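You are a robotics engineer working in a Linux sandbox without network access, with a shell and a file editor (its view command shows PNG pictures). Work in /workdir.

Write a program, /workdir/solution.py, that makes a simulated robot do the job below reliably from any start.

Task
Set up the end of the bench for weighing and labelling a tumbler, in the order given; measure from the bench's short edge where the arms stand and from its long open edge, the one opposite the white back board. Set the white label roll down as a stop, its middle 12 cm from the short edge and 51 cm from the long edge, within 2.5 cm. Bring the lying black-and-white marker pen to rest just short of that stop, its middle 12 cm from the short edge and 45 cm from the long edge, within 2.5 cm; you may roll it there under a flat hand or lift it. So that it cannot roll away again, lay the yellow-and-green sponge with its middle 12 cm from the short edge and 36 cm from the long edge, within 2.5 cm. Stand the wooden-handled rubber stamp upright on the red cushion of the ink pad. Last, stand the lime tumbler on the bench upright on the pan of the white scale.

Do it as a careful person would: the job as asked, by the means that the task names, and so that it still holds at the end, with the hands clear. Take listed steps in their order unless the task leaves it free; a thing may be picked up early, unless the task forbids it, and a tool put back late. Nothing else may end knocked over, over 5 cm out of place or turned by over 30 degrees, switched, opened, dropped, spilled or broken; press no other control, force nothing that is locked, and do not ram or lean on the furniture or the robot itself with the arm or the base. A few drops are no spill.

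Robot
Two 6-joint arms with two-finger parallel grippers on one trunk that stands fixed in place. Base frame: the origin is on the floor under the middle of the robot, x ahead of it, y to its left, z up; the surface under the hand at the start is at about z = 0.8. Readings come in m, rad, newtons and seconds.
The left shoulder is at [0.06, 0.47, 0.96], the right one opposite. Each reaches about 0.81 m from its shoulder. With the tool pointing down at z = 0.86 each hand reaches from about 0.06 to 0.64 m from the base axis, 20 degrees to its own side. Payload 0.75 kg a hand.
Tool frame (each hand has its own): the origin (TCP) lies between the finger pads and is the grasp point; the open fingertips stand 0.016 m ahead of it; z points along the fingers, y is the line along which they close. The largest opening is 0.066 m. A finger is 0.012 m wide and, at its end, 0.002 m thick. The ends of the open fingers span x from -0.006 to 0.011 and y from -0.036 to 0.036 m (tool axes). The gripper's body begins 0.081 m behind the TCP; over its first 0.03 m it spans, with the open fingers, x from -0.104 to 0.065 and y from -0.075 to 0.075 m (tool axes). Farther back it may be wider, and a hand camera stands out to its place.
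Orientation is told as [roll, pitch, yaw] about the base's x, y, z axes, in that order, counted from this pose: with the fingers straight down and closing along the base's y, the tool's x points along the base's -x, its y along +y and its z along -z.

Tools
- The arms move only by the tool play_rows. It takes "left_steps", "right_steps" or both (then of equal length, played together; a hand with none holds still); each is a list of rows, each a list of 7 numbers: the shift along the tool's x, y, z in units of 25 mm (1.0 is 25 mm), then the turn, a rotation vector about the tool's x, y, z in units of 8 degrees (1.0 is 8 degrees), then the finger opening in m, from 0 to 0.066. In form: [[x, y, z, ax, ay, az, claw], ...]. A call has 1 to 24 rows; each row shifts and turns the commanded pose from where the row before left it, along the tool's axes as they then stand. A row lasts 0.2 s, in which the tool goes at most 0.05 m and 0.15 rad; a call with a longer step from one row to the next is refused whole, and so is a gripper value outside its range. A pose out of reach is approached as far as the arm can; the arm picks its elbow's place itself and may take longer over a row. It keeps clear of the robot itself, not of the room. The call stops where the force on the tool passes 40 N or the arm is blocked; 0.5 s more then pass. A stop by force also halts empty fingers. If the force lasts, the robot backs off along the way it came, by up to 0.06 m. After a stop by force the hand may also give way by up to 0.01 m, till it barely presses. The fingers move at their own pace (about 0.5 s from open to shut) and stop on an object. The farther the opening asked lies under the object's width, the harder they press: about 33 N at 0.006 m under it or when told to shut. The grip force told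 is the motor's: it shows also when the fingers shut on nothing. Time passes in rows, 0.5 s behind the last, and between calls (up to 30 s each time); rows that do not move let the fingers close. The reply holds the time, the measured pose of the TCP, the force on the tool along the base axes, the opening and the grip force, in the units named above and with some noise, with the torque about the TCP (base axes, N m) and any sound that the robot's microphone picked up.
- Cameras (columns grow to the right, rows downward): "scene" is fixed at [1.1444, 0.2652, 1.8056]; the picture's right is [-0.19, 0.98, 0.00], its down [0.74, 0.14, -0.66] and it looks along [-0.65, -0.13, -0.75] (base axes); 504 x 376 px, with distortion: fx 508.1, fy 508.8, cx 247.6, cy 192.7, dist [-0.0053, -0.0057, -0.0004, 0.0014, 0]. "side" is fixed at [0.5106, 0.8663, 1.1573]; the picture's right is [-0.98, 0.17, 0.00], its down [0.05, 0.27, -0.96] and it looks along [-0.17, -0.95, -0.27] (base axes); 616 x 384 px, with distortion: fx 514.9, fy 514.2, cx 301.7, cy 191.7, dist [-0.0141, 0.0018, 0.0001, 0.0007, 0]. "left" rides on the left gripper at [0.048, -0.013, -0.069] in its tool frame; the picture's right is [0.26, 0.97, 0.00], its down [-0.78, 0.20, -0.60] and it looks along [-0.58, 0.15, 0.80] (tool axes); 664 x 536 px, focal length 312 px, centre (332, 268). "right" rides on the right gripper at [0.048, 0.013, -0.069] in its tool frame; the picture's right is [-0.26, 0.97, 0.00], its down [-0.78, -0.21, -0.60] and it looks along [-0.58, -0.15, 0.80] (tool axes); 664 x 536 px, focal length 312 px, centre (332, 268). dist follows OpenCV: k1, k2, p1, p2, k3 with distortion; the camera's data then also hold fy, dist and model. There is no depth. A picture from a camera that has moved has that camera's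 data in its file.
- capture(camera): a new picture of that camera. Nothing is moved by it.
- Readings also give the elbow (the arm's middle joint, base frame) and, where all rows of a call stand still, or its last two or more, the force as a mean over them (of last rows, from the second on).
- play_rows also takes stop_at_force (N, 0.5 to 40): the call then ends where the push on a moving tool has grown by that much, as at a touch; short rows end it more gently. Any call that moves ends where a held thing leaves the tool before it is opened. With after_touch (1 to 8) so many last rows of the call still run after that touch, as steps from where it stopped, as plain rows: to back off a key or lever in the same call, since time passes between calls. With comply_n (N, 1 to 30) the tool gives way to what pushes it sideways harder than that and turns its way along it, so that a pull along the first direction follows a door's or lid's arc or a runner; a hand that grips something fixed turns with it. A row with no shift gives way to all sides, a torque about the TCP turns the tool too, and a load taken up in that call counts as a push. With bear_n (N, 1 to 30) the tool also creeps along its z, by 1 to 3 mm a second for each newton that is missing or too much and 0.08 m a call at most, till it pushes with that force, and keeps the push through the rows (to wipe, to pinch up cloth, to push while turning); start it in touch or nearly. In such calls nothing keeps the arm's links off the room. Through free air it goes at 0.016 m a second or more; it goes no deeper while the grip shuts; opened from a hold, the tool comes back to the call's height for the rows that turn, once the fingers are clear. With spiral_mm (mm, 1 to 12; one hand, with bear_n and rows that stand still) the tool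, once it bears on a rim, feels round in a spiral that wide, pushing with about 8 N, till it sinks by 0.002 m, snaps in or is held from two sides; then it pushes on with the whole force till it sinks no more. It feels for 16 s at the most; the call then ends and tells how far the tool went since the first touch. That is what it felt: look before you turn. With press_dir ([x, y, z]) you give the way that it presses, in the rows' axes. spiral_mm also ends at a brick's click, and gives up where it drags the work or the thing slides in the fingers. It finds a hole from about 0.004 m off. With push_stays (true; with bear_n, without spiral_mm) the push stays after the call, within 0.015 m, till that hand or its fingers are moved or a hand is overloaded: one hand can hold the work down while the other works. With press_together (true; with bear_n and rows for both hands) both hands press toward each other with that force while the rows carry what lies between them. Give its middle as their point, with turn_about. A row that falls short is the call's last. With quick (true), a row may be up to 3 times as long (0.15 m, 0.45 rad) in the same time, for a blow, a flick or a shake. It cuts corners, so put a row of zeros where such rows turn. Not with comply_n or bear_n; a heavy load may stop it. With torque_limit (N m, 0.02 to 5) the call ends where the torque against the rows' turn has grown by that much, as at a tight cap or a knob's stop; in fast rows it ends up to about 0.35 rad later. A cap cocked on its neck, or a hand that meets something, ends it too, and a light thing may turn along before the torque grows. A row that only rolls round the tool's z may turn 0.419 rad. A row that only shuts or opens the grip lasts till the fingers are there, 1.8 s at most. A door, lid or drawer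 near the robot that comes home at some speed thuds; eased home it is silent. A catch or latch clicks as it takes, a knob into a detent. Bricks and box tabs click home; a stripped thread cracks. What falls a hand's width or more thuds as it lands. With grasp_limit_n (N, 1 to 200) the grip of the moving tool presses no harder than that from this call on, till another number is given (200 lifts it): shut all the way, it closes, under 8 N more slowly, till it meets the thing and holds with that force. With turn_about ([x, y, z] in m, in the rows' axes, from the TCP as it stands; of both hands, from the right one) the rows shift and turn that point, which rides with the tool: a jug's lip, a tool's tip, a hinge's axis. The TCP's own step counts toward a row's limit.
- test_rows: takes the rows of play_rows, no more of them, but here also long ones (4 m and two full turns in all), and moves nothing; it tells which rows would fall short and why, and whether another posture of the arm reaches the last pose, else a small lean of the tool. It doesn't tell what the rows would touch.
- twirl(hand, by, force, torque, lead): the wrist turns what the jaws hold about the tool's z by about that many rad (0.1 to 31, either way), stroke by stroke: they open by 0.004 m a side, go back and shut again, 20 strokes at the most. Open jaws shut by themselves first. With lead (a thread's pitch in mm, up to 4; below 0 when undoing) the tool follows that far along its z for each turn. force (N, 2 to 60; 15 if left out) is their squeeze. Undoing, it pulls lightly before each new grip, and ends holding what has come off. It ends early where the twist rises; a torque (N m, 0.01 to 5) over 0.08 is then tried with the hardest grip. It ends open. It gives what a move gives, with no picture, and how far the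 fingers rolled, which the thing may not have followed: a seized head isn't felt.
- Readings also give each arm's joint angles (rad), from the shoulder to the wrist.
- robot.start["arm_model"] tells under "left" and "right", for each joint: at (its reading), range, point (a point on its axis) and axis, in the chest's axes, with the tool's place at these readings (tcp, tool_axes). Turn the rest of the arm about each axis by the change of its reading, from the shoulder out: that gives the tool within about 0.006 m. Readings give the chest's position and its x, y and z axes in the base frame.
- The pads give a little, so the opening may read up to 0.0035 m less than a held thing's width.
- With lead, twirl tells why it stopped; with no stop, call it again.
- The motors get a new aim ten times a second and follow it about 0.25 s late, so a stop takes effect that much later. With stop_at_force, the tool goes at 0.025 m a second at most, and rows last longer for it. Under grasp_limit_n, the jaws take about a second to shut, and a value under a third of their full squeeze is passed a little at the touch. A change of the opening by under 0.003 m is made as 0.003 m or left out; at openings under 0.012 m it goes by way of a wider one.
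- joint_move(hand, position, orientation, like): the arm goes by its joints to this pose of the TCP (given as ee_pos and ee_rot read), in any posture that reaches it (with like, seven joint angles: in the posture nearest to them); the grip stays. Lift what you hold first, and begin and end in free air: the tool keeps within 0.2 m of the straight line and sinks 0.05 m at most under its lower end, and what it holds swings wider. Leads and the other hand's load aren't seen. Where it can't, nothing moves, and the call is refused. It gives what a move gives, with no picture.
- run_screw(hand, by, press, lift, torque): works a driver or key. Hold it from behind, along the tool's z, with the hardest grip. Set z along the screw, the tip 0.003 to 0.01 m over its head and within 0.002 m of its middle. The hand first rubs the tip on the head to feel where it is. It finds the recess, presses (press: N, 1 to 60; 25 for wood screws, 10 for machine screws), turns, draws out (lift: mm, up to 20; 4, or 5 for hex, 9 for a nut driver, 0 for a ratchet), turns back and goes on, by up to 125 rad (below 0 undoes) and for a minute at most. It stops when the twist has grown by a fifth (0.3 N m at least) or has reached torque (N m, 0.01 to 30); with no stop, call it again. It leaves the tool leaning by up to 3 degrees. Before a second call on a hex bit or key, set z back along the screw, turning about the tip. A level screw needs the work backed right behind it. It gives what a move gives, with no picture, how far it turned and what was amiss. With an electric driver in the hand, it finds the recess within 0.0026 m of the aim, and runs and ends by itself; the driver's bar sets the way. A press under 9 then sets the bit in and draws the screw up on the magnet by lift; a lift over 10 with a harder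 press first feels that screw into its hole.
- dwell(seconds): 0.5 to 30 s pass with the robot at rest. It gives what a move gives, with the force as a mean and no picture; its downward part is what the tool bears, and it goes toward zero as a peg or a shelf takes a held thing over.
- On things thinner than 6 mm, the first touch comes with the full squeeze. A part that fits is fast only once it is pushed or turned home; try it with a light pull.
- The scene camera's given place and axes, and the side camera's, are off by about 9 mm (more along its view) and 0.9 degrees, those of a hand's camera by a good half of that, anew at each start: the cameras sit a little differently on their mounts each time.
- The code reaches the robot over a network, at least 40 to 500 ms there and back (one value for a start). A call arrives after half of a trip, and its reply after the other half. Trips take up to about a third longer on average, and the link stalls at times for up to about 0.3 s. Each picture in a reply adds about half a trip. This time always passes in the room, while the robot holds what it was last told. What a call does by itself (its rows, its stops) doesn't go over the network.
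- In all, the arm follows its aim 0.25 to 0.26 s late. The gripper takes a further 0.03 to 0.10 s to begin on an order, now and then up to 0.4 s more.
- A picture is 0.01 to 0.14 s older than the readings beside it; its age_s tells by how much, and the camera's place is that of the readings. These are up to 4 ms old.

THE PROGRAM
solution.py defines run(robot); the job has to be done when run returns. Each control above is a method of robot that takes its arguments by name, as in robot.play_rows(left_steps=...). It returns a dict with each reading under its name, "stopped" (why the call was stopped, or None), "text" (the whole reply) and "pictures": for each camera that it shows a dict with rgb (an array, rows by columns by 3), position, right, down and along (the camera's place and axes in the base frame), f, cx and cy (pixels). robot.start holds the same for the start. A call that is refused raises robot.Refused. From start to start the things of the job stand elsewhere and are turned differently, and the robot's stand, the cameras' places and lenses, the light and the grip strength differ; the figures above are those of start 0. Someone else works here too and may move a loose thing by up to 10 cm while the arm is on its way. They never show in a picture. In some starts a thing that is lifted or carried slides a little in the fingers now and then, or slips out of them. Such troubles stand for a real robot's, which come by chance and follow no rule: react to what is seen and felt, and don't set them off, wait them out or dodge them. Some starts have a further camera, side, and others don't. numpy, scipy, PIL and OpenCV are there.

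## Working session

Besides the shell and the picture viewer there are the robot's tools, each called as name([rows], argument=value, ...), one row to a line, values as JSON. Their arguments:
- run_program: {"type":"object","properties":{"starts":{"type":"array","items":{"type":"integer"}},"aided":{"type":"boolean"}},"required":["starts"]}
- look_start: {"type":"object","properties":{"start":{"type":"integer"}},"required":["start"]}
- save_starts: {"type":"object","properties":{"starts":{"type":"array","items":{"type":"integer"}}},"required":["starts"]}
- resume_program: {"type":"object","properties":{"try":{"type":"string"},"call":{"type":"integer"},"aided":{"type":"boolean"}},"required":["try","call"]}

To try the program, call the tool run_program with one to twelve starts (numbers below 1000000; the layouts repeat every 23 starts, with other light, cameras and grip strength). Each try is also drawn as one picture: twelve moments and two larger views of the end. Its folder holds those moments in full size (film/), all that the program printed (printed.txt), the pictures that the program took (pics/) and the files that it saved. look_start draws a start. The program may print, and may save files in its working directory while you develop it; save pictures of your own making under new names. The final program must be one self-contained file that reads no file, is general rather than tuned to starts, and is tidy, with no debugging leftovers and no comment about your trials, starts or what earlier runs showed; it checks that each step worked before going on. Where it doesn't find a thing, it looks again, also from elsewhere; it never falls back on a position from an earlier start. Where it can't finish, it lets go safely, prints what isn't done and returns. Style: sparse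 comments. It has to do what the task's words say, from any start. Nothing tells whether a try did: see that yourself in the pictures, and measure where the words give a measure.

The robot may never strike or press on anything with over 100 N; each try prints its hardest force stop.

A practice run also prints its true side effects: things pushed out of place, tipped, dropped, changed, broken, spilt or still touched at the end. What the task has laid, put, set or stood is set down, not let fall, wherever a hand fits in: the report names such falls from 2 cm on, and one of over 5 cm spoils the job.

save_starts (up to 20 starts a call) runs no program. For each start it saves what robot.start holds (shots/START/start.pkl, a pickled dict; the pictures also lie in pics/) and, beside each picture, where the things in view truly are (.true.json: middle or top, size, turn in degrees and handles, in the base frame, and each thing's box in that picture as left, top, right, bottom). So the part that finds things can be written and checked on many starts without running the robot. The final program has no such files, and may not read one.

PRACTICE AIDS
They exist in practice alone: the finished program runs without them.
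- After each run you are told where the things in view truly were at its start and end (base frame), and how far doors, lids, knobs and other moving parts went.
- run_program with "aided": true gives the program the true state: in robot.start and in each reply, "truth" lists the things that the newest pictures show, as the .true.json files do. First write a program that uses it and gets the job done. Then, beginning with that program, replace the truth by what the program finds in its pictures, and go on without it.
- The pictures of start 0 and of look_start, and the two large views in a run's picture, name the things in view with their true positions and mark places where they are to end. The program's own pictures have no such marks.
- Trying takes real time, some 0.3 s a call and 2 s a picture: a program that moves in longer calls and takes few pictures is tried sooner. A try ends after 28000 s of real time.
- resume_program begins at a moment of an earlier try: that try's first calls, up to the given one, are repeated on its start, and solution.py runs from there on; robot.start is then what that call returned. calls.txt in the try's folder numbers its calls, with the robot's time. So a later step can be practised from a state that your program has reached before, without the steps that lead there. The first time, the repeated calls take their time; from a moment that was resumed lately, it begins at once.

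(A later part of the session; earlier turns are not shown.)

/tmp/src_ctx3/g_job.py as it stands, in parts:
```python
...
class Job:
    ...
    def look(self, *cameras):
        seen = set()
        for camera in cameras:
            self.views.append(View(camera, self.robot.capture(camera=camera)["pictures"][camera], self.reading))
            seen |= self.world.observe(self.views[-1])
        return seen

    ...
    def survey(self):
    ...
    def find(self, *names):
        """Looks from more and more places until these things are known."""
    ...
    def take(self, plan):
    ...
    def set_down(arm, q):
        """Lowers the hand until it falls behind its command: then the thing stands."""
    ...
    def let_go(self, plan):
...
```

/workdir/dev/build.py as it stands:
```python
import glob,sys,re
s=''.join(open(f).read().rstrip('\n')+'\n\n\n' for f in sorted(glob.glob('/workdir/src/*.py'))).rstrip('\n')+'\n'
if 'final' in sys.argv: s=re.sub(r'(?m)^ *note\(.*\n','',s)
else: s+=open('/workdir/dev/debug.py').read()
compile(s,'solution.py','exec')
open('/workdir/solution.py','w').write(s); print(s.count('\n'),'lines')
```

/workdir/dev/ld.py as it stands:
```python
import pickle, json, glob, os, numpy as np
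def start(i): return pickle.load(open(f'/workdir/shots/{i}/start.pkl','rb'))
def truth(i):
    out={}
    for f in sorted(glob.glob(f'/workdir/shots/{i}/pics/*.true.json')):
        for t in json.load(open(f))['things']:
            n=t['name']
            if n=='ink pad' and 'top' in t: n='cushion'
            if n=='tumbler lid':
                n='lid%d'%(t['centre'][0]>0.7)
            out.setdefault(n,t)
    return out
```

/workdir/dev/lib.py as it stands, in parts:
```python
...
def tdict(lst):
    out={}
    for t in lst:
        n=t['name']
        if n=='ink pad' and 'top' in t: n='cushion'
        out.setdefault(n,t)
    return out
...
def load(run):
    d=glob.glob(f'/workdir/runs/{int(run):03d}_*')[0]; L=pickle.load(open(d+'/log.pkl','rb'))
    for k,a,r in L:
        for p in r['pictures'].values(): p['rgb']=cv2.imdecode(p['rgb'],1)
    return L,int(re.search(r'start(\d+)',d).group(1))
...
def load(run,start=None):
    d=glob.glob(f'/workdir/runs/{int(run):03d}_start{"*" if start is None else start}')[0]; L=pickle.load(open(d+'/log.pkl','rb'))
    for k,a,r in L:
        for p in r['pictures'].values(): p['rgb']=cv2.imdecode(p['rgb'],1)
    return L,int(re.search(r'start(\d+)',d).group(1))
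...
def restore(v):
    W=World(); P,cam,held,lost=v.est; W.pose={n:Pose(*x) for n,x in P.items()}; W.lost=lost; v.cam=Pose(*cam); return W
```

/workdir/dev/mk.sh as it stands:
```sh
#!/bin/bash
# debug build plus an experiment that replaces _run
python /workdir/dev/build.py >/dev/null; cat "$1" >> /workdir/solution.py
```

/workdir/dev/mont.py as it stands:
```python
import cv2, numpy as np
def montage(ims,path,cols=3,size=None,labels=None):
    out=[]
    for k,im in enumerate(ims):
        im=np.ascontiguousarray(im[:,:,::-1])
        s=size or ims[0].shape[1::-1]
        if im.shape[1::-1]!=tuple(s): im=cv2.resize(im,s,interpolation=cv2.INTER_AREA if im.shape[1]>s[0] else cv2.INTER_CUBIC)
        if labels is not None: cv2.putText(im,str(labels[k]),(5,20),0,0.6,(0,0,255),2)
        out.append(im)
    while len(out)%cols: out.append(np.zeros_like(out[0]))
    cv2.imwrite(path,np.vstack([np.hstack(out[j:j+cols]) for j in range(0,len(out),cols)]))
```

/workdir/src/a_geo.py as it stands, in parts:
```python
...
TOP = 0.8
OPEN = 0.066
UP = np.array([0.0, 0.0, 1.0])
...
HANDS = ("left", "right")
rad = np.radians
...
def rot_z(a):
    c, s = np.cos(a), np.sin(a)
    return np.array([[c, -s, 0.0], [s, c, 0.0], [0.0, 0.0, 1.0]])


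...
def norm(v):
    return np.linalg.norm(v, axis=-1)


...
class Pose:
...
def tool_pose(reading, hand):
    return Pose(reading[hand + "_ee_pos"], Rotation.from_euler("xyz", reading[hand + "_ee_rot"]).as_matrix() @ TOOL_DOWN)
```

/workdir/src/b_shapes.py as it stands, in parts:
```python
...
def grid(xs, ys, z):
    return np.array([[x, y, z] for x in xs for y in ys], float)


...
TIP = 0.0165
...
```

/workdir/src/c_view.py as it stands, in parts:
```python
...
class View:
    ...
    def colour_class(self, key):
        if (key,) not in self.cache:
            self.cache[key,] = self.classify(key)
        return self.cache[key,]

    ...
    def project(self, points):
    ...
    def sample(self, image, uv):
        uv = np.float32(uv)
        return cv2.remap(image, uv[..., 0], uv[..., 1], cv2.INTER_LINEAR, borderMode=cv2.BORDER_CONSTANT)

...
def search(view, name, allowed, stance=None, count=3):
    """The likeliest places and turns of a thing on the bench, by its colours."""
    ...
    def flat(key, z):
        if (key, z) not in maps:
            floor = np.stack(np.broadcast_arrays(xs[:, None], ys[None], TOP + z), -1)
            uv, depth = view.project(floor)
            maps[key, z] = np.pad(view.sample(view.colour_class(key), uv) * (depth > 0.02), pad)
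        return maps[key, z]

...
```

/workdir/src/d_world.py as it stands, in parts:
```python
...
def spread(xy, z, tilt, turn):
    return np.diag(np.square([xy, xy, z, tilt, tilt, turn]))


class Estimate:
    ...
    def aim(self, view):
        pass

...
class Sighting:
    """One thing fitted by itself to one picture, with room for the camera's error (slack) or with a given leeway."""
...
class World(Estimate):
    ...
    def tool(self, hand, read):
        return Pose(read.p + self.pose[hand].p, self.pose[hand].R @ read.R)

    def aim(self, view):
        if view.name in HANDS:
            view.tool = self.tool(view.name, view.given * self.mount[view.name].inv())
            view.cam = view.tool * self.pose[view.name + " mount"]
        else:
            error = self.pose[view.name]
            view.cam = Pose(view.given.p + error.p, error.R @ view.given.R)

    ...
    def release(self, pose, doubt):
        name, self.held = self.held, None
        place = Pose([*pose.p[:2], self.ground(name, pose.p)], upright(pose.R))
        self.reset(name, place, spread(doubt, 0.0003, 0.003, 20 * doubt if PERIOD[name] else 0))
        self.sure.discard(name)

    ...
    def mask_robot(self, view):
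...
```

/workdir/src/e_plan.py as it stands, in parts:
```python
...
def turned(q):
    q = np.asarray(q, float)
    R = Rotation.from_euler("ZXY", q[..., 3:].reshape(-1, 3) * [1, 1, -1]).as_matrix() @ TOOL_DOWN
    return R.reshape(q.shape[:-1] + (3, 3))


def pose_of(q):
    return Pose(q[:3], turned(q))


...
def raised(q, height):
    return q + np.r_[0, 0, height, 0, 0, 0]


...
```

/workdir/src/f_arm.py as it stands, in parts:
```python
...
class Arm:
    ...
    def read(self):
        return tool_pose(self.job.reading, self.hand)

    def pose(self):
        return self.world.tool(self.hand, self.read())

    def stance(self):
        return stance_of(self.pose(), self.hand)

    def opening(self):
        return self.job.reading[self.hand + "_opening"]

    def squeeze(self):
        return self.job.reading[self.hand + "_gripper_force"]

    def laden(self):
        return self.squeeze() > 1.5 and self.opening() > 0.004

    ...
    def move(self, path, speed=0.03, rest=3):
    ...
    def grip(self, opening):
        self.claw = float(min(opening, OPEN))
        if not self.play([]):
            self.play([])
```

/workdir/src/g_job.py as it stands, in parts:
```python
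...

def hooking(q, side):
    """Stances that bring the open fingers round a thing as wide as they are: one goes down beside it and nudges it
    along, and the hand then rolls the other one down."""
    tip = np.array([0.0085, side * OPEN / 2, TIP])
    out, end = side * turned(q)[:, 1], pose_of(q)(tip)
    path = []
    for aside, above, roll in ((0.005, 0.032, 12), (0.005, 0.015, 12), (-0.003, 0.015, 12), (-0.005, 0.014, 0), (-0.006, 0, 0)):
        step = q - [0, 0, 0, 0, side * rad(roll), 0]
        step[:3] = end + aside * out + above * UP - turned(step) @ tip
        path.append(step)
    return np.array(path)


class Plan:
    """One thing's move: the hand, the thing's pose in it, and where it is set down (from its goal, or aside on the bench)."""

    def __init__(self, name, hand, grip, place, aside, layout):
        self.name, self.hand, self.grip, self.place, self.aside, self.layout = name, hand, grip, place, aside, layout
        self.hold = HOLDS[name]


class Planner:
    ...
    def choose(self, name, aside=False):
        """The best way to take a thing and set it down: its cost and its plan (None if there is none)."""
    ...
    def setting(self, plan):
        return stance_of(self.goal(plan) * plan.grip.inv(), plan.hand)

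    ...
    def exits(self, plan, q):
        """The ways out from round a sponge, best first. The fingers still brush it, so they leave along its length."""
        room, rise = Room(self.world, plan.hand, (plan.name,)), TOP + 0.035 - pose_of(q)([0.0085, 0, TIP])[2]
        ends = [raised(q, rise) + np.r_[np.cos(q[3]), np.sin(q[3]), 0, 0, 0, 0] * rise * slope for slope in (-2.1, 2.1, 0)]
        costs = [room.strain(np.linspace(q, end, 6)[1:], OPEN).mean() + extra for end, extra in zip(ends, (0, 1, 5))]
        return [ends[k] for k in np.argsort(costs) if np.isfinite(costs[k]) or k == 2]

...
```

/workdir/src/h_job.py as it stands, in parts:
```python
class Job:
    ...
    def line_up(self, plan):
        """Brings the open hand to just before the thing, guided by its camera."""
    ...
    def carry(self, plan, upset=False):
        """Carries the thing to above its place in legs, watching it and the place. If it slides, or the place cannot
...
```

```bash
cd /workdir; export OMP_NUM_THREADS=1 OPENBLAS_NUM_THREADS=1; rm runs/018_start27/log.pkl; cat > dev/t21.py <<'EOF'
exec(open('/workdir/dev/lib.py').read())
import pickle
cases=[]
for s in (26,33,35,17,25):
    d=f'/workdir/runs/018_start{s}'; L=pickle.load(open(d+'/log.pkl','rb'))
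    last=None; prev=None; held=False
    for n,(k,a,r) in enumerate(L):
        if k!='capture':
            last=r
            for h in HANDS:
                if 0.04<r[h+'_opening']<0.05 and r[h+'_gripper_force']>1.5: held=h
        elif held and last[held+'_opening']>0.06 and held in r['pictures']:
            cases.append((s,n,held,r['pictures'][held],last,r['est'][held],prev,tdict(r['truth']).get('sponge'))); held=False
        if 'est' in r: prev=list(r['est'].values())[0]
    del L
pickle.dump(cases,open('/workdir/dev/exits.pkl','wb'))
EOF
python dev/t21.py; cat > dev/t22.py <<'EOF'
exec(open('/workdir/dev/lib.py').read())
cases=pickle.load(open('/workdir/dev/exits.pkl','rb'))
rows=[]
for s,n,hand,pic,last,est,prev,T in cases:
    pic=dict(pic); pic['rgb']=cv2.imdecode(pic['rgb'],1)
    v=View(hand,pic,last); v.est=est; W=restore(v)
    v.tool=W.tool(hand,tool_pose(last,hand)); W.mask_robot(v)
    p=W.pose['sponge']; old=Pose(*prev[0]['sponge'])
    best=max((Sighting(v,'sponge',q,{},cov=spread(0.008,0.002,0.015,0.1)) for q in [p,old]+[x for _,x in search(v,'sponge',lambda P:norm(P-old.p)<0.1)]),key=lambda x:x.quality)
    rows.append((T['top_z']-0.832,best.quality,best.support,best.shown,best.colour,best.strain,s,n))
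rows.sort()
free=np.array([r for r in rows if r[0]<0.004]); hang=np.array([r for r in rows if r[0]>=0.004])
np.set_printoptions(suppress=True,precision=2,linewidth=150)
print(len(free),len(hang)); print(free[np.argsort(free[:,1])][:10]); print(hang[np.argsort(-hang[:,1])][:12]*[1000,1,1,1,1,1,1,1])
EOF
python dev/t22.py
```

```text
71 34
[[  0.     0.92   0.9    0.9    0.07   0.01  33.    86.  ]
 [  0.     0.95   0.99   0.87  -0.1    0.05  17.    90.  ]
 [  0.     1.28   0.88   0.87   1.     0.    17.   263.  ]
 [  0.     1.29   0.89   0.79   1.     0.    25.   362.  ]
 [  0.     1.29   0.89   0.75   1.     0.01  25.   178.  ]
 [  0.     1.3    0.9    0.74   1.     0.01  25.   297.  ]
 [  0.     1.3    0.9    0.77   1.     0.01  25.   413.  ]
 [  0.     1.32   0.94   0.82   0.96   0.02  33.   179.  ]
 [  0.     1.33   0.93   0.88   1.     0.03  17.   487.  ]
 [  0.     1.33   0.93   0.82   1.     0.02  33.   133.  ]]
[[ 14.     1.29   0.9    0.68   1.     0.8   25.   132.  ]
 [  9.     1.1    0.75   0.77   1.     2.21  25.   154.  ]
 [ 18.     1.04   0.75   0.79   0.75   0.48  26.   617.  ]
 [ 18.     1.04   0.75   0.78   0.75   0.3   26.   663.  ]
 [ 21.     0.99   0.72   0.65   0.71   0.51  35.   189.  ]
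 [ 13.     0.99   0.6    0.85   1.     0.5   33.   447.  ]
 [ 19.     0.98   0.71   0.79   0.75   1.49  35.   300.  ]
 [ 12.     0.95   0.67   0.83   0.8    1.86  35.   115.  ]
 [ 18.     0.93   0.58   0.77   1.     2.69  17.   436.  ]
 [ 19.     0.9    0.65   0.78   0.71   1.79  26.   309.  ]
 [ 20.     0.9    0.51   0.83   1.     0.64  33.   202.  ]
 [ 16.     0.9    0.52   0.82   1.     1.21  17.   411.  ]]
```

```bash
cd /workdir; export OMP_NUM_THREADS=1 OPENBLAS_NUM_THREADS=1; python - <<'EOF'
p='src/g_job.py'; s=open(p).read()
old=s[s.index("def hooking(q, side):"):s.index("class Plan:")]
new='''def tip_path(q, side, steps):
    """Stances that lead one open fingertip outward and upward from where it is in q, rolled so that it is the lower one."""
    tip = np.array([0.0085, side * OPEN / 2, TIP])
    out, origin = side * turned(q)[:, 1], pose_of(q)(tip)
    path = []
    for aside, above, roll in steps:
        step = q - [0, 0, 0, 0, side * rad(roll), 0]
        step[:3] = origin + aside * out + above * UP - turned(step) @ tip
        path.append(step)
    return np.array(path)


def hooking(q, side):
    """Brings the open fingers round a thing as wide as they are: one goes down beside it and nudges it along, and the
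    hand then rolls the other one down."""
    return tip_path(q, side, ((0.005, 0.032, 12), (0.005, 0.015, 12), (-0.003, 0.015, 12), (-0.005, 0.014, 0), (-0.006, 0, 0)))


def rocking(q, side, roll, height):
    """Rolls the hand one way and the other just above a sponge, which sheds it from a fingertip that it has caught on."""
    above = TOP + height - pose_of(q)([0.0085, 0, TIP])[2]
    return np.vstack([tip_path(q, s, [(0, above, roll)]) for s in (side, -side)])


'''
s=s.replace(old,new); open(p,'w').write(s)
EOF
cat > dev/x2.py <<'EOF'

def sponge(job):
    for t in job.reading.get('truth',[]):
        if t['name']=='sponge': return np.array(t['centre']),t['top_z']
    return np.full(3,np.nan),np.nan
def right_it(job,plan):
    arm=job.arms[plan.hand]; arm.grip(0.022); txt='STAND(%.3f %.1f z%.3f)'%(arm.opening(),arm.squeeze(),sponge(job)[0][2])
    if arm.laden():
        view=View(plan.hand,job.robot.capture(camera=plan.hand)['pictures'][plan.hand],job.reading); job.world.aim(view)
        q=arm.stance(); flat=Pose([*q[:2],TOP+0.066],rot_z(q[3]))
        green=[view.sample(view.colour_class('green'),view.project(flat(grid(np.arange(-0.04,0.04,0.002),s*np.arange(0.006,0.018,0.002),0)))[0][None]).mean() for s in (-1,1)]
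        side=np.r_[flat.R[:,1]*(1 if green[1]>green[0] else -1),0,0,0]; txt+=' g%s'%np.round(green,2)
        arm.move(q+0.025*side,0.006); arm.grip(OPEN)
        arm.move(raised(q,0.045)+0.025*side,0.01,rest=0); arm.move(raised(q,0.045)-0.025*side,0.006)
    arm.grip(OPEN); arm.move(raised(arm.stance(),0.05),0.015); job.look(plan.hand)
    return txt+' z%.3f %s'%(sponge(job)[0][2],'sponge' in job.world.sure)
def _run(robot):
    job=Job(robot); W=job.world; P=job.planner
    job.survey(); rng=np.random.default_rng(1)
    out=[]; variants=['r20','hk+','hk','r14']
    for trial in range(28):
        v=variants[trial%4]
        try: job.find('sponge')
        except Mishap: out.append('LOST'); break
        try:
            plan=P.choose('sponge',True)[1]; arm=job.arms[plan.hand]
            job.line_up(plan)
        except Mishap as m: continue
        try: job.take(plan)
        except Mishap as m:
            out.append(right_it(job,plan)); continue
        try:
            plan=job.carry(plan)
            job.set_down(plan,P.setting(plan))
            q=arm.stance(); W.release(arm.pose()*plan.grip,0.005); arm.grip(OPEN); c0=sponge(job)[0]
            z=pose_of(q)([0.0085,0,TIP])[2]-TOP; side=rng.choice([-1,1])
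            if v[0]=='r': arm.move(np.vstack([raised(q,0.044-z),rocking(q,side,int(v[1:]),0.044)]),0.012)
            else:
                path=tip_path(q,side,[(0,0.018-z,0),(0,0.018-z,20),(0.005,0.02-z,20),(0.005,0.044-z,20)])
                arm.move(np.vstack([path,rocking(q,side,20,0.044)[1:]]) if v=='hk+' else path,0.012)
            s=raised(q,0.06-z); arm.move(s,0.012)
            job.look(plan.hand); c1,top=sponge(job); rec=''
            if top>0.836:
                rec='HANG(%d)'%(1000*(top-0.832))
                for roll,h in ((25,0.048),(32,0.055),(38,0.06)):
                    arm.move(np.vstack([rocking(q,-side,roll,h),s]),0.02); top=sponge(job)[1]; rec+=' r%d:%d'%(roll,1000*(top-0.832))
                    if top<0.836: break
                if top>0.836: out.append('%s %s STUCK'%(v,rec)); break
            out.append('%s %.0f %s'%(v,1000*norm((sponge(job)[0]-c0)[:2]),rec))
            arm.move(raised(arm.stance(),0.04),0.015); job.look(plan.hand)
        except Mishap as m:
            out.append('%s MISHAP %s'%(v,str(m)[:30]))
            if W.held: job.let_go(plan)
            else: arm.move(raised(arm.stance(),0.05),0.015)
    print('|'.join(o.strip() for o in out))
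EOF
dev/mk.sh dev/x2.py
```

```text
(no output)
```

run_program(starts=[25,27,33,35,19], aided=true)

```text
start 25: the program ran to its end; ended at 1124 s after 537 calls; force stops 1, the hardest at 40 N; side effects: sponge is still touched; sponge was let fall 5 cm into its place; picture: runs/019_start25/film.png
truly, at the start (base frame, m): label roll middle [0.305, -0.409, 0.822], turned 64.0 degrees; marker pen middle [0.301, -0.127, 0.809], turned 0.0 degrees; sponge middle [0.457, 0.06, 0.816]; rubber stamp middle [0.507, -0.362, 0.839], turned 84.0 degrees; ink pad top [0.597, -0.386, 0.814], turned -79.0 degrees; lime travel tumbler middle [0.52, -0.164, 0.897], turned -175.0 degrees; kitchen scale pan top [0.677, -0.148, 0.818], turned 180.0 degrees; tumbler lid middle [0.52, -0.164, 0.985], turned -175.0 degrees; kitchen scale tare button middle [0.622, -0.044, 0.819], slid to -0.0 (shut 0.0, open 0.002)
truly, at the end (base frame, m): label roll middle [0.305, -0.409, 0.822], turned 64.0 degrees; marker pen middle [0.301, -0.127, 0.809], turned 0.0 degrees; sponge middle [0.378, 0.041, 0.9]; rubber stamp middle [0.507, -0.362, 0.839], turned 84.0 degrees; ink pad top [0.597, -0.386, 0.814], turned -79.0 degrees; lime travel tumbler middle [0.52, -0.164, 0.897], turned -175.0 degrees; kitchen scale pan top [0.677, -0.148, 0.818], turned 180.0 degrees; tumbler lid middle [0.52, -0.164, 0.985], turned -175.0 degrees; kitchen scale tare button middle [0.622, -0.044, 0.819], slid to -0.0 (shut 0.0, open 0.002); kitchen scale middle [0.677, -0.13, 0.809], turned 180.0 degrees
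truly, parts that move: kitchen scale tare button slides from 0 (shut) to 2 (open) mm: -0 at the start, -0 to -0 on the way, -0 at the end
t of reach

During handling of the above exception, another exception occurred:

Traceback (most recent call last):
  File "solution.py", line 1711, in run
    try: _run(_spy)
         ~~~~^^^^^^
  File "solution.py", line 1769, in _run
    else: arm.move(raised(arm.stance(),0.05),0.015)
          ~~~~~~~~^^^^^^^^^^^^^^^^^^^^^^^^^^^^^^^^^
  File "solution.py", line 1140, in move
    if self.play(self.aims(path, speed), rest):
       ~~~~~~~~~^^^^^^^^^^^^^^^^^^^^^^^^^^^^^^
  File "solution.py", line 1112, in play
    raise Mishap(stopped.split(";")[0])
<run_path>.Mishap: a pose is out of reach

calls 537 pictures 141 cpu 82

start 27: the program ran to its end; ended at 1583 s after 830 calls; force stops 0; side effects: none; picture: runs/019_start27/film.png
truly, at the start (base frame, m): label roll middle [0.394, -0.419, 0.822], turned 180.0 degrees; bench top top [0.95, -0.24, 0.8], turned -90.0 degrees; marker pen middle [0.422, -0.076, 0.809], turned 0.0 degrees; sponge middle [0.448, 0.137, 0.816]; rubber stamp middle [0.507, -0.392, 0.839], turned 149.0 degrees; ink pad top [0.63, -0.359, 0.814], turned -138.0 degrees; lime travel tumbler middle [0.47, -0.145, 0.897], turned -70.0 degrees; kitchen scale pan top [0.658, -0.148, 0.818], turned 180.0 degrees; tumbler lid middle [0.47, -0.145, 0.985], turned -70.0 degrees; ink pad middle [0.655, -0.386, 0.808], turned -138.0 degrees; kitchen scale tare button middle [0.603, -0.044, 0.819], slid to -0.0 (shut 0.0, open 0.002); tumbler lid middle [0.833, -0.4, 0.985], turned 180.0 degrees; kitchen scale middle [0.658, -0.13, 0.809], turned 180.0 degrees
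truly, at the end (base frame, m): label roll middle [0.394, -0.419, 0.822], turned 180.0 degrees; bench top top [0.95, -0.24, 0.8], turned -90.0 degrees; marker pen middle [0.422, -0.076, 0.809], turned 0.0 degrees; sponge middle [0.445, 0.168, 0.816]; rubber stamp middle [0.507, -0.392, 0.839], turned 149.0 degrees; ink pad top [0.63, -0.359, 0.814], turned -138.0 degrees; lime travel tumbler middle [0.47, -0.145, 0.897], turned -70.0 degrees; kitchen scale pan top [0.658, -0.148, 0.818], turned 180.0 degrees; kitchen scale tare button middle [0.603, -0.044, 0.819], slid to -0.0 (shut 0.0, open 0.002); tumbler lid middle [0.47, -0.145, 0.985], turned -70.0 degrees; kitchen scale middle [0.658, -0.13, 0.809], turned 180.0 degrees
truly, parts that move: kitchen scale tare button slides from 0 (shut) to 2 (open) mm: -0 at the start, -0 to -0 on the way, -0 at the end; top drawer unit drawer slides from 0 (shut) to 455 (open) mm: 0 at the start, 0 to 0 on the way, 0 at the end
r20 3|hk+ 3|hk 22|r14 0|r20 1|hk+ 11|hk 10|r14 0|r20 1|hk+ 13|hk 19 HANG(52) r25:0|r14 3|r20 0|hk+ 11|hk 14|r14 2|r20 1|hk+ 5|hk 12|r14 1|r20 1|hk+ 6|hk 13|r14 0|r20 13|hk+ 8|hk 12|r14 0
calls 830 pictures 205 cpu 111

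start 33: the program ran to its end; ended at 1653 s after 735 calls; force stops 0; side effects: sponge is still touched; sponge was let fall 5 cm into its place; picture: runs/019_start33/film.png
truly, at the start (base frame, m): label roll middle [0.376, -0.411, 0.822], turned -46.0 degrees; bench top top [0.95, -0.24, 0.8], turned -90.0 degrees; marker pen middle [0.412, -0.061, 0.809], turned 0.0 degrees; sponge middle [0.574, 0.062, 0.816]; rubber stamp middle [0.462, -0.336, 0.839], turned 75.0 degrees; ink pad top [0.606, -0.328, 0.814], turned -151.0 degrees; lime travel tumbler middle [0.507, -0.173, 0.897], turned -92.0 degrees; kitchen scale pan top [0.652, -0.148, 0.818], turned 180.0 degrees; tumbler lid middle [0.507, -0.173, 0.985], turned -92.0 degrees; kitchen scale tare button middle [0.597, -0.044, 0.819], slid to -0.0 (shut 0.0, open 0.002); kitchen scale middle [0.652, -0.13, 0.809], turned 180.0 degrees; ink pad middle [0.624, -0.359, 0.808], turned -151.0 degrees
truly, at the end (base frame, m): label roll middle [0.376, -0.411, 0.822], turned -46.0 degrees; bench top top [0.95, -0.24, 0.8], turned -90.0 degrees; marker pen middle [0.412, -0.061, 0.809], turned 0.0 degrees; sponge middle [0.339, 0.07, 0.855]; rubber stamp middle [0.462, -0.336, 0.839], turned 75.0 degrees; ink pad top [0.606, -0.328, 0.814], turned -151.0 degrees; lime travel tumbler middle [0.507, -0.173, 0.897], turned -92.0 degrees; kitchen scale pan top [0.652, -0.148, 0.818], turned 180.0 degrees; kitchen scale tare button middle [0.597, -0.044, 0.819], slid to -0.0 (shut 0.0, open 0.002); tumbler lid middle [0.507, -0.173, 0.985], turned -92.0 degrees; kitchen scale middle [0.652, -0.13, 0.809], turned 180.0 degrees
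truly, parts that move: kitchen scale tare button slides from 0 (shut) to 2 (open) mm: -0 at the start, -0 to -0 on the way, -0 at the end; top drawer unit drawer slides from 0 (shut) to 455 (open) mm: 0 at the start, 0 to 0 on the way, 0 at the end
r20 0|hk+ 5|hk 12 HANG(56) r25:0|r14 0|r20 5|STAND(0.024 5.2 z0.833) g[-0.57 -1.  ] z0.816 False|hk 6 HANG(47) r25:0|r14 3|r20 1|hk+ 7|hk 5 HANG(53) r25:0|r14 0|r20 0|hk+ 5|hk 7|r14 2|r20 2|hk+ 9|hk 14|r14 2|r20 4|hk+ 13|hk 6|r14 0|r20 2|hk+ 6|hk HANG(49) r25:47 r32:48 r38:48 STUCK
calls 735 pictures 196 cpu 106

start 35: the program ran to its end; ended at 778 s after 395 calls; force stops 0; side effects: sponge is still touched; picture: runs/019_start35/film.png
truly, at the start (base frame, m): label roll middle [0.452, -0.3, 0.822], turned -169.0 degrees; marker pen middle [0.413, 0.084, 0.809], turned 0.0 degrees; sponge middle [0.5, 0.274, 0.816]; rubber stamp middle [0.525, -0.101, 0.839], turned 176.0 degrees; ink pad top [0.564, -0.308, 0.814], turned -63.0 degrees; lime travel tumbler middle [0.517, 0.025, 0.897], turned 5.0 degrees; kitchen scale pan top [0.659, -0.048, 0.818], turned 180.0 degrees; tumbler lid middle [0.517, 0.025, 0.985], turned 5.0 degrees; kitchen scale tare button middle [0.604, 0.056, 0.819], slid to -0.0 (shut 0.0, open 0.002); ink pad middle [0.596, -0.291, 0.808], turned -63.0 degrees
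truly, at the end (base frame, m): label roll middle [0.452, -0.3, 0.822], turned -169.0 degrees; marker pen middle [0.413, 0.084, 0.809], turned 0.0 degrees; sponge middle [0.522, 0.229, 0.86]; rubber stamp middle [0.525, -0.101, 0.839], turned 176.0 degrees; ink pad top [0.564, -0.308, 0.814], turned -63.0 degrees; lime travel tumbler middle [0.517, 0.025, 0.897], turned 5.0 degrees; kitchen scale pan top [0.659, -0.048, 0.818], turned 180.0 degrees; kitchen scale tare button middle [0.604, 0.056, 0.819], slid to -0.0 (shut 0.0, open 0.002); tumbler lid middle [0.517, 0.025, 0.985], turned 5.0 degrees; kitchen scale middle [0.659, -0.03, 0.809], turned 180.0 degrees; top drawer unit drawer middle [0.57, 0.057, 0.503], slid to 0.0 (shut 0.0, open 0.455)
truly, parts that move: kitchen scale tare button slides from 0 (shut) to 2 (open) mm: -0 at the start, -0 to -0 on the way, -0 at the end; top drawer unit drawer slides from 0 (shut) to 455 (open) mm: 0 at the start, 0 to 0 on the way, 0 at the end
r20 0|hk+ 6|hk 7 HANG(45) r25:0|r14 6|r20 0|hk+ 10|hk 24|r14 8|r20 8|hk+ 5|hk 17|r14 0|r20 6|hk+ HANG(47) r25:50 r32:52 r38:48 STUCK
calls 395 pictures 104 cpu 62

start 19: the program ran to its end; ended at 1563 s after 755 calls; force stops 0; side effects: none; picture: runs/019_start19/film.png
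truly, at the start (base frame, m): label roll middle [0.347, -0.288, 0.822], turned -71.0 degrees; marker pen middle [0.488, 0.051, 0.809], turned 0.0 degrees; sponge middle [0.488, 0.179, 0.816]; rubber stamp middle [0.516, -0.211, 0.839], turned -89.0 degrees; ink pad top [0.631, -0.332, 0.814], turned 106.0 degrees; lime travel tumbler middle [0.523, -0.087, 0.897], turned 0.0 degrees; kitchen scale pan top [0.655, -0.098, 0.818], turned 180.0 degrees; tumbler lid middle [0.523, -0.087, 0.985], turned 0.0 degrees; kitchen scale tare button middle [0.6, 0.006, 0.819], slid to -0.0 (shut 0.0, open 0.002); kitchen scale middle [0.655, -0.08, 0.809], turned 180.0 degrees; ink pad middle [0.596, -0.342, 0.808], turned 106.0 degrees
truly, at the end (base frame, m): label roll middle [0.347, -0.288, 0.822], turned -71.0 degrees; marker pen middle [0.488, 0.051, 0.809], turned 0.0 degrees; sponge middle [0.481, 0.201, 0.816]; rubber stamp middle [0.516, -0.211, 0.839], turned -89.0 degrees; ink pad top [0.631, -0.332, 0.814], turned 106.0 degrees; lime travel tumbler middle [0.523, -0.087, 0.897], turned 0.0 degrees; kitchen scale pan top [0.655, -0.098, 0.818], turned 180.0 degrees; kitchen scale tare button middle [0.6, 0.006, 0.819], slid to -0.0 (shut 0.0, open 0.002); tumbler lid middle [0.523, -0.087, 0.985], turned 0.0 degrees; kitchen scale middle [0.655, -0.08, 0.809], turned 180.0 degrees
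truly, parts that move: kitchen scale tare button slides from 0 (shut) to 2 (open) mm: -0 at the start, -0 to -0 on the way, -0 at the end
r20 1|hk+ 9|hk 14 HANG(50) r25:0|r14 0|r20 2|hk+ 6|hk 11 HANG(52) r25:0|r14 0|r20 1|hk+ 11|hk 5|r14 5|r20 1|hk+ 6|hk 10|r14 1|r20 0|hk+ 5|hk 9|r14 2|r20 0|hk+ 9|hk 28 HANG(57) r25:0|r14 2|r20 0|hk+ 12|hk 16 HANG(56) r25:0|r14 1
calls 755 pictures 209 cpu 114
```

```bash
cd /workdir; export OMP_NUM_THREADS=1 OPENBLAS_NUM_THREADS=1; grep -c "  set " runs/019_start25/notes.txt; grep -n "STOPPED" runs/019_start25/notes.txt; n=$(grep -n "STOPPED" runs/019_start25/notes.txt | head -1 | cut -d: -f1); sed -n "$((n-14)),$((n+3))p" runs/019_start25/notes.txt | cut -c1-170; python - <<'EOF'
import pickle,numpy as np
for s in (25,33):
    L=pickle.load(open(f'/workdir/runs/019_start{s}/log.pkl','rb'))
    k=-1; held=False; out=[]
    for n,(kind,a,r) in enumerate(L):
        if kind=='capture' or n==0: continue
        t=[t for t in r['truth'] if t['name']=='sponge']
        h=any(0.04<r[x+'_opening']<0.05 and r[x+'_gripper_force']>1.5 for x in('left','right'))
        if t and not h and t[0]['centre'][2]>0.819: out.append((n,round(1000*(t[0]['centre'][2]-0.816))))
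        if 'thud' in r['text']: out.append((n,'thud'))
    print(s,out)
EOF
```

```text
19
73: 66   STOPPED stopped in row 3 (left hand): the force on the tool passed its limit at 40 N (the readings are from after the stop); the commanded pose is now the measured one 0.0655 0.1
574:536   STOPPED a pose is out of reach 0.0655 0.1
575:537   STOPPED a pose is out of reach 0.0655 0.2
 52     move 0.007 miss [0.3, 0.5, -1.6, -0.3, -0.1, 0.1]
 53   gripped 0.0465 5.5 [0.3768, 0.4093, -1.094, -4.2462, 0.0765, 0.1712]
 54     move 0.01 miss [-0.2, -0.3, 3.7, -0.3, 0.1, -0.0]
 55   look left   [-5, -2, 1] [0.5, -4.2, -3.0]
 55   held 0.0465 5.4 [-0.0, -0.0, -0.0] [0.0, 0.0, 0.0]
 56     move 0.02 miss [0.8, 1.7, -1.6, 0.7, -0.3, -0.2]
 57   look scene ro1.4 pe1.1 st1.1 pa1.4 tu1.4
 58   look left   [-5, -2, 1] [0.5, -4.2, -3.0]
 58   held 0.0465 5.3 [-0.0, -0.0, -0.0] [0.0, 0.0, 0.0]
 59     move 0.008 miss [0.2, -0.2, -1.0, 0.0, -0.3, 0.1]
 60     move 0.012 miss [-0.1, 0.1, -0.9, 0.1, -0.0, 0.1]
 61     move 0.004 miss [-1.8, -0.1, -3.9, -0.2, 0.4, 0.1]
 61   set [-1.826, -0.0707, 2.1443, -2.8219, 7.3427, 1.7766]
 65     move 0.012 miss [-0.3, 1.1, 3.0, 0.2, -0.3, 0.0]
 66   STOPPED stopped in row 3 (left hand): the force on the tool passed its limit at 40 N (the readings are from after the stop); the commanded pose is now the measured 
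 67     move 0.015 miss [1.7, 3.5, 7.2, -0.7, -0.6, 0.3]
 68   look scene ro1.4 pe1.1 sp1.4 st1.1 pa1.4 tu1.4
 69   look side sp1.4 st1.2 pa1.4 tu1.4 sc1.3
25 [(93, 31), (203, 22), (311, 24), (422, 29), (530, 39), (531, 34), (533, 43), (534, 43), (535, 43), (536, 65), (537, 81)]
33 [(89, 32), (90, 43), (163, 17), (164, 17), (165, 17), (167, 17), (168, 17), (169, 17), (196, 30), (197, 39), (302, 29), (303, 41), (410, 33), (512, 33), (620, 35), (728, 29), (729, 41), (731, 39), (732, 40), (733, 40), (734, 43), (735, 39)]
```

```bash
cd /workdir; export OMP_NUM_THREADS=1 OPENBLAS_NUM_THREADS=1; python - <<'EOF'
import pickle,numpy as np
L=pickle.load(open('/workdir/runs/019_start25/log.pkl','rb'))
for n in range(61,68):
    r=L[n][2]; print(n,L[n][0],len(L[n][1].get('left_steps',[])),r['left_ee_pos'],np.degrees(r['left_ee_rot']).round(),r['left_joint angles'],r['left_contact_force'],r['left_torque'])
print(L[66][2]['text'][:600])
for s in (25,27,33,35,19):
    L=pickle.load(open(f'/workdir/runs/019_start{s}/log.pkl','rb'))
    F=[(round(np.linalg.norm(r[h+'_contact_force'])),n) for n,(k,a,r) in enumerate(L) if k=='play_rows' for h in ('left','right') if h+'_steps' in a]
    print(s,sorted(F)[-6:],np.percentile([f for f,_ in F],[50,90,99]))
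    if s in (33,35):
        for n in range(len(L)-14,len(L)):
            k,a,r=L[n]; t=[t for t in r.get('truth',[]) if t['name']=='sponge']
            print('  ',n,k,[x for x in a],r.get('left_opening'),r.get('right_opening'),t and t[0]['centre'])
EOF
```

```text
61 play_rows 11 [0.508, 0.1396, 0.8222] [ 0. -6.  3.] [0.66, 0.81, 0.0, 1.112, -0.077, 1.138, 0.733] [3.9, -3.0, 8.9] [0.24, 0.43, 0.06]
62 play_rows 2 [0.508, 0.1395, 0.8219] [-0. -6.  3.] [0.658, 0.81, 0.0, 1.112, -0.07, 1.138, 0.728] [2.0, -0.8, 1.8] [0.28, 0.1, 0.01]
63 play_rows 3 [0.5079, 0.1392, 0.8221] [-0. -6.  3.] [0.658, 0.81, 0.0, 1.112, -0.068, 1.138, 0.728] [-4.9, 4.9, 0.2] [-0.06, -0.19, -0.05]
64 play_rows 24 [0.5082, 0.1304, 0.8675] [19. -5. -1.] [0.756, 1.07, 0.0, 0.489, -0.311, 1.747, 0.724] [-26.0, 25.5, -1.9] [-0.38, -0.21, -0.14]
65 play_rows 1 [0.5082, 0.1303, 0.8676] [19. -5. -1.] [0.756, 1.07, 0.0, 0.489, -0.312, 1.747, 0.724] [-24.6, 24.1, -2.0] [-0.34, -0.24, -0.17]
66 play_rows 11 [0.5075, 0.1323, 0.8707] [17. -5. -1.] [0.744, 0.995, 0.0, 0.618, -0.276, 1.66, 0.738] [-26.0, 23.4, -3.3] [-0.3, -0.2, -0.06]
67 play_rows 10 [0.5058, 0.1288, 0.9135] [17. -5. -1.] [0.75, 1.066, 0.0, 0.335, -0.291, 1.878, 0.674] [-17.2, 16.2, -4.3] [-0.37, -0.26, -0.13]
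clock: 145.7
left_ee_pos: [0.5075, 0.1323, 0.8707]
left_ee_rot: [0.292, -0.091, -0.012]
left_contact_force: [-26.0, 23.4, -3.3]
left_torque: [-0.3, -0.2, -0.06]
left_opening: 0.0655
left_gripper_force: 0.1
left_joint angles: [0.744, 0.995, 0.0, 0.618, -0.276, 1.66, 0.738]
left_elbow: [0.269, 0.278, 1.074]
right_ee_pos: [0.3038, -0.4201, 1.1465]
right_ee_rot: [-0.051, -0.038, 1.288]
right_contact_force: [0.5, 0.2, -0.9]
right_torque: [0.07, 0.0, -0.02]
right_opening: 0.0661
right_gripper_force: 0.0
right_joint angles: [0.194, -0.365, 0.0, 1.651, 0.01, 1.792, -1.091]
right_elbow: [0.0091, -0.48,
25 [(30, 23), (30, 531), (30, 534), (34, 65), (35, 66), (36, 64)] [11. 23. 30.]
27 [(24, 531), (24, 542), (25, 418), (25, 532), (25, 622), (31, 67)] [ 9. 21. 24.]
33 [(25, 222), (25, 227), (26, 63), (26, 119), (27, 62), (30, 61)] [10. 20. 25.]
   722 capture ['camera'] None None [0.339, 0.073, 0.846]
   723 play_rows ['left_steps'] 0.0467 0.0661 [0.337, 0.071, 0.826]
   724 play_rows ['left_steps'] 0.0467 0.0661 [0.338, 0.071, 0.822]
   725 play_rows ['left_steps'] 0.0467 0.0661 [0.338, 0.07, 0.816]
   726 play_rows ['left_steps'] 0.0467 0.0661 [0.339, 0.07, 0.816]
   727 play_rows ['left_steps'] 0.0658 0.0661 [0.339, 0.07, 0.816]
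   728 play_rows ['left_steps'] 0.0658 0.0661 [0.337, 0.066, 0.845]
   729 play_rows ['left_steps'] 0.0658 0.0661 [0.337, 0.071, 0.857]
   730 capture ['camera'] None None [0.337, 0.071, 0.857]
   731 play_rows ['left_steps'] 0.0658 0.0661 [0.339, 0.07, 0.855]
   732 play_rows ['left_steps'] 0.0658 0.0661 [0.339, 0.069, 0.856]
   733 play_rows ['left_steps'] 0.0658 0.0661 [0.339, 0.069, 0.856]
   734 play_rows ['left_steps'] 0.0658 0.0661 [0.34, 0.07, 0.859]
   735 play_rows ['left_steps'] 0.0658 0.0661 [0.339, 0.07, 0.855]
35 [(23, 337), (23, 387), (24, 292), (25, 60), (25, 290), (25, 389)] [ 9.  19.  24.1]
   382 play_rows ['left_steps'] 0.0466 0.066 [0.517, 0.23, 0.829]
   383 play_rows ['left_steps'] 0.0466 0.066 [0.519, 0.23, 0.825]
   384 play_rows ['left_steps'] 0.0467 0.066 [0.519, 0.23, 0.816]
   385 play_rows ['left_steps'] 0.0467 0.066 [0.519, 0.23, 0.816]
   386 play_rows ['left_steps'] 0.0657 0.066 [0.519, 0.23, 0.816]
   387 play_rows ['left_steps'] 0.0658 0.066 [0.523, 0.228, 0.856]
   388 play_rows ['left_steps'] 0.0658 0.066 [0.523, 0.227, 0.856]
   389 play_rows ['left_steps'] 0.0658 0.066 [0.52, 0.228, 0.859]
   390 capture ['camera'] None None [0.52, 0.228, 0.859]
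   391 play_rows ['left_steps'] 0.0658 0.066 [0.523, 0.231, 0.862]
   392 play_rows ['left_steps'] 0.0658 0.066 [0.521, 0.229, 0.864]
   393 play_rows ['left_steps'] 0.0658 0.066 [0.521, 0.229, 0.864]
   394 play_rows ['left_steps'] 0.0658 0.066 [0.521, 0.23, 0.861]
   395 play_rows ['left_steps'] 0.0658 0.066 [0.522, 0.229, 0.86]
19 [(23, 701), (24, 220), (25, 57), (25, 113), (26, 219), (29, 56)] [ 9. 19. 23.]
```

```bash
cd /workdir; export OMP_NUM_THREADS=1 OPENBLAS_NUM_THREADS=1; sed -i 's/(26,33,35,17,25)/(25,27,33,35,19)/; s/018_start/019_start/' dev/t21.py; python dev/t21.py; python dev/t22.py; python - <<'EOF'
import pickle,re
cases=pickle.load(open('/workdir/dev/exits.pkl','rb'))
free=[];hang=[]
for s,n,hand,pic,last,est,prev,T in cases:
    line=[l for l in open(f'/workdir/runs/019_start{s}/notes.txt') if re.match(r'\s*%d\s+look'%n,l)][0]
    m=re.search(r'(sp|SP)\d\.\d',line)
    (hang if T['top_z']>0.836 else free).append(m.group(0) if m else '-')
import collections
print(collections.Counter(free),collections.Counter(hang))
EOF
```

```text
103 12
[[  0.     0.05   0.02   0.79   0.11   0.32  25.   313.  ]
 [  0.     1.27   0.87   0.88   1.     0.05  27.   419.  ]
 [  0.     1.27   0.87   0.88   1.     0.04  25.   342.  ]
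 [  0.     1.27   0.87   0.88   1.     0.01  33.   464.  ]
 [  0.     1.27   0.87   0.86   1.     0.    19.   329.  ]
 [  0.     1.27   0.87   0.88   1.     0.02  27.   624.  ]
 [  0.     1.28   0.88   0.8    1.     0.03  19.   488.  ]
 [  0.     1.28   0.88   0.77   1.     0.01  35.   255.  ]
 [  0.     1.28   0.88   0.77   1.     0.01  33.    64.  ]
 [  0.     1.29   0.89   0.78   1.     0.01  27.    40.  ]]
[[ 52.     0.4    0.     0.35   1.     0.    27.   326.  ]
 [ 53.     0.4    0.     0.25   1.     0.    33.   304.  ]
 [ 45.     0.33   0.43   0.75  -0.11   2.65  35.    88.  ]
 [ 47.     0.29   0.41   0.74  -0.25   1.16  33.   198.  ]
 [ 49.     0.27   0.4    0.74  -0.25   1.43  33.   730.  ]
 [ 44.     0.2    0.07   0.77   0.33   0.03  25.   532.  ]
 [ 50.     0.11   0.1    0.9    0.11   1.63  19.    86.  ]
 [ 56.     0.06   0.07   0.78  -0.01   0.23  33.    91.  ]
 [ 57.     0.06   0.22   0.75  -0.34   1.45  19.   619.  ]
 [ 47.    -0.03   0.23   0.88  -0.65   0.12  35.   390.  ]
 [ 52.    -0.05   0.06   0.8   -0.25   0.24  19.   194.  ]
 [ 56.    -0.18   0.03   0.82  -0.5    0.23  19.   724.  ]]
Counter({'sp1.3': 63, 'sp1.4': 29, 'sp1.2': 5, 'SP1.3': 5, '-': 1}) Counter({'-': 12})
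```

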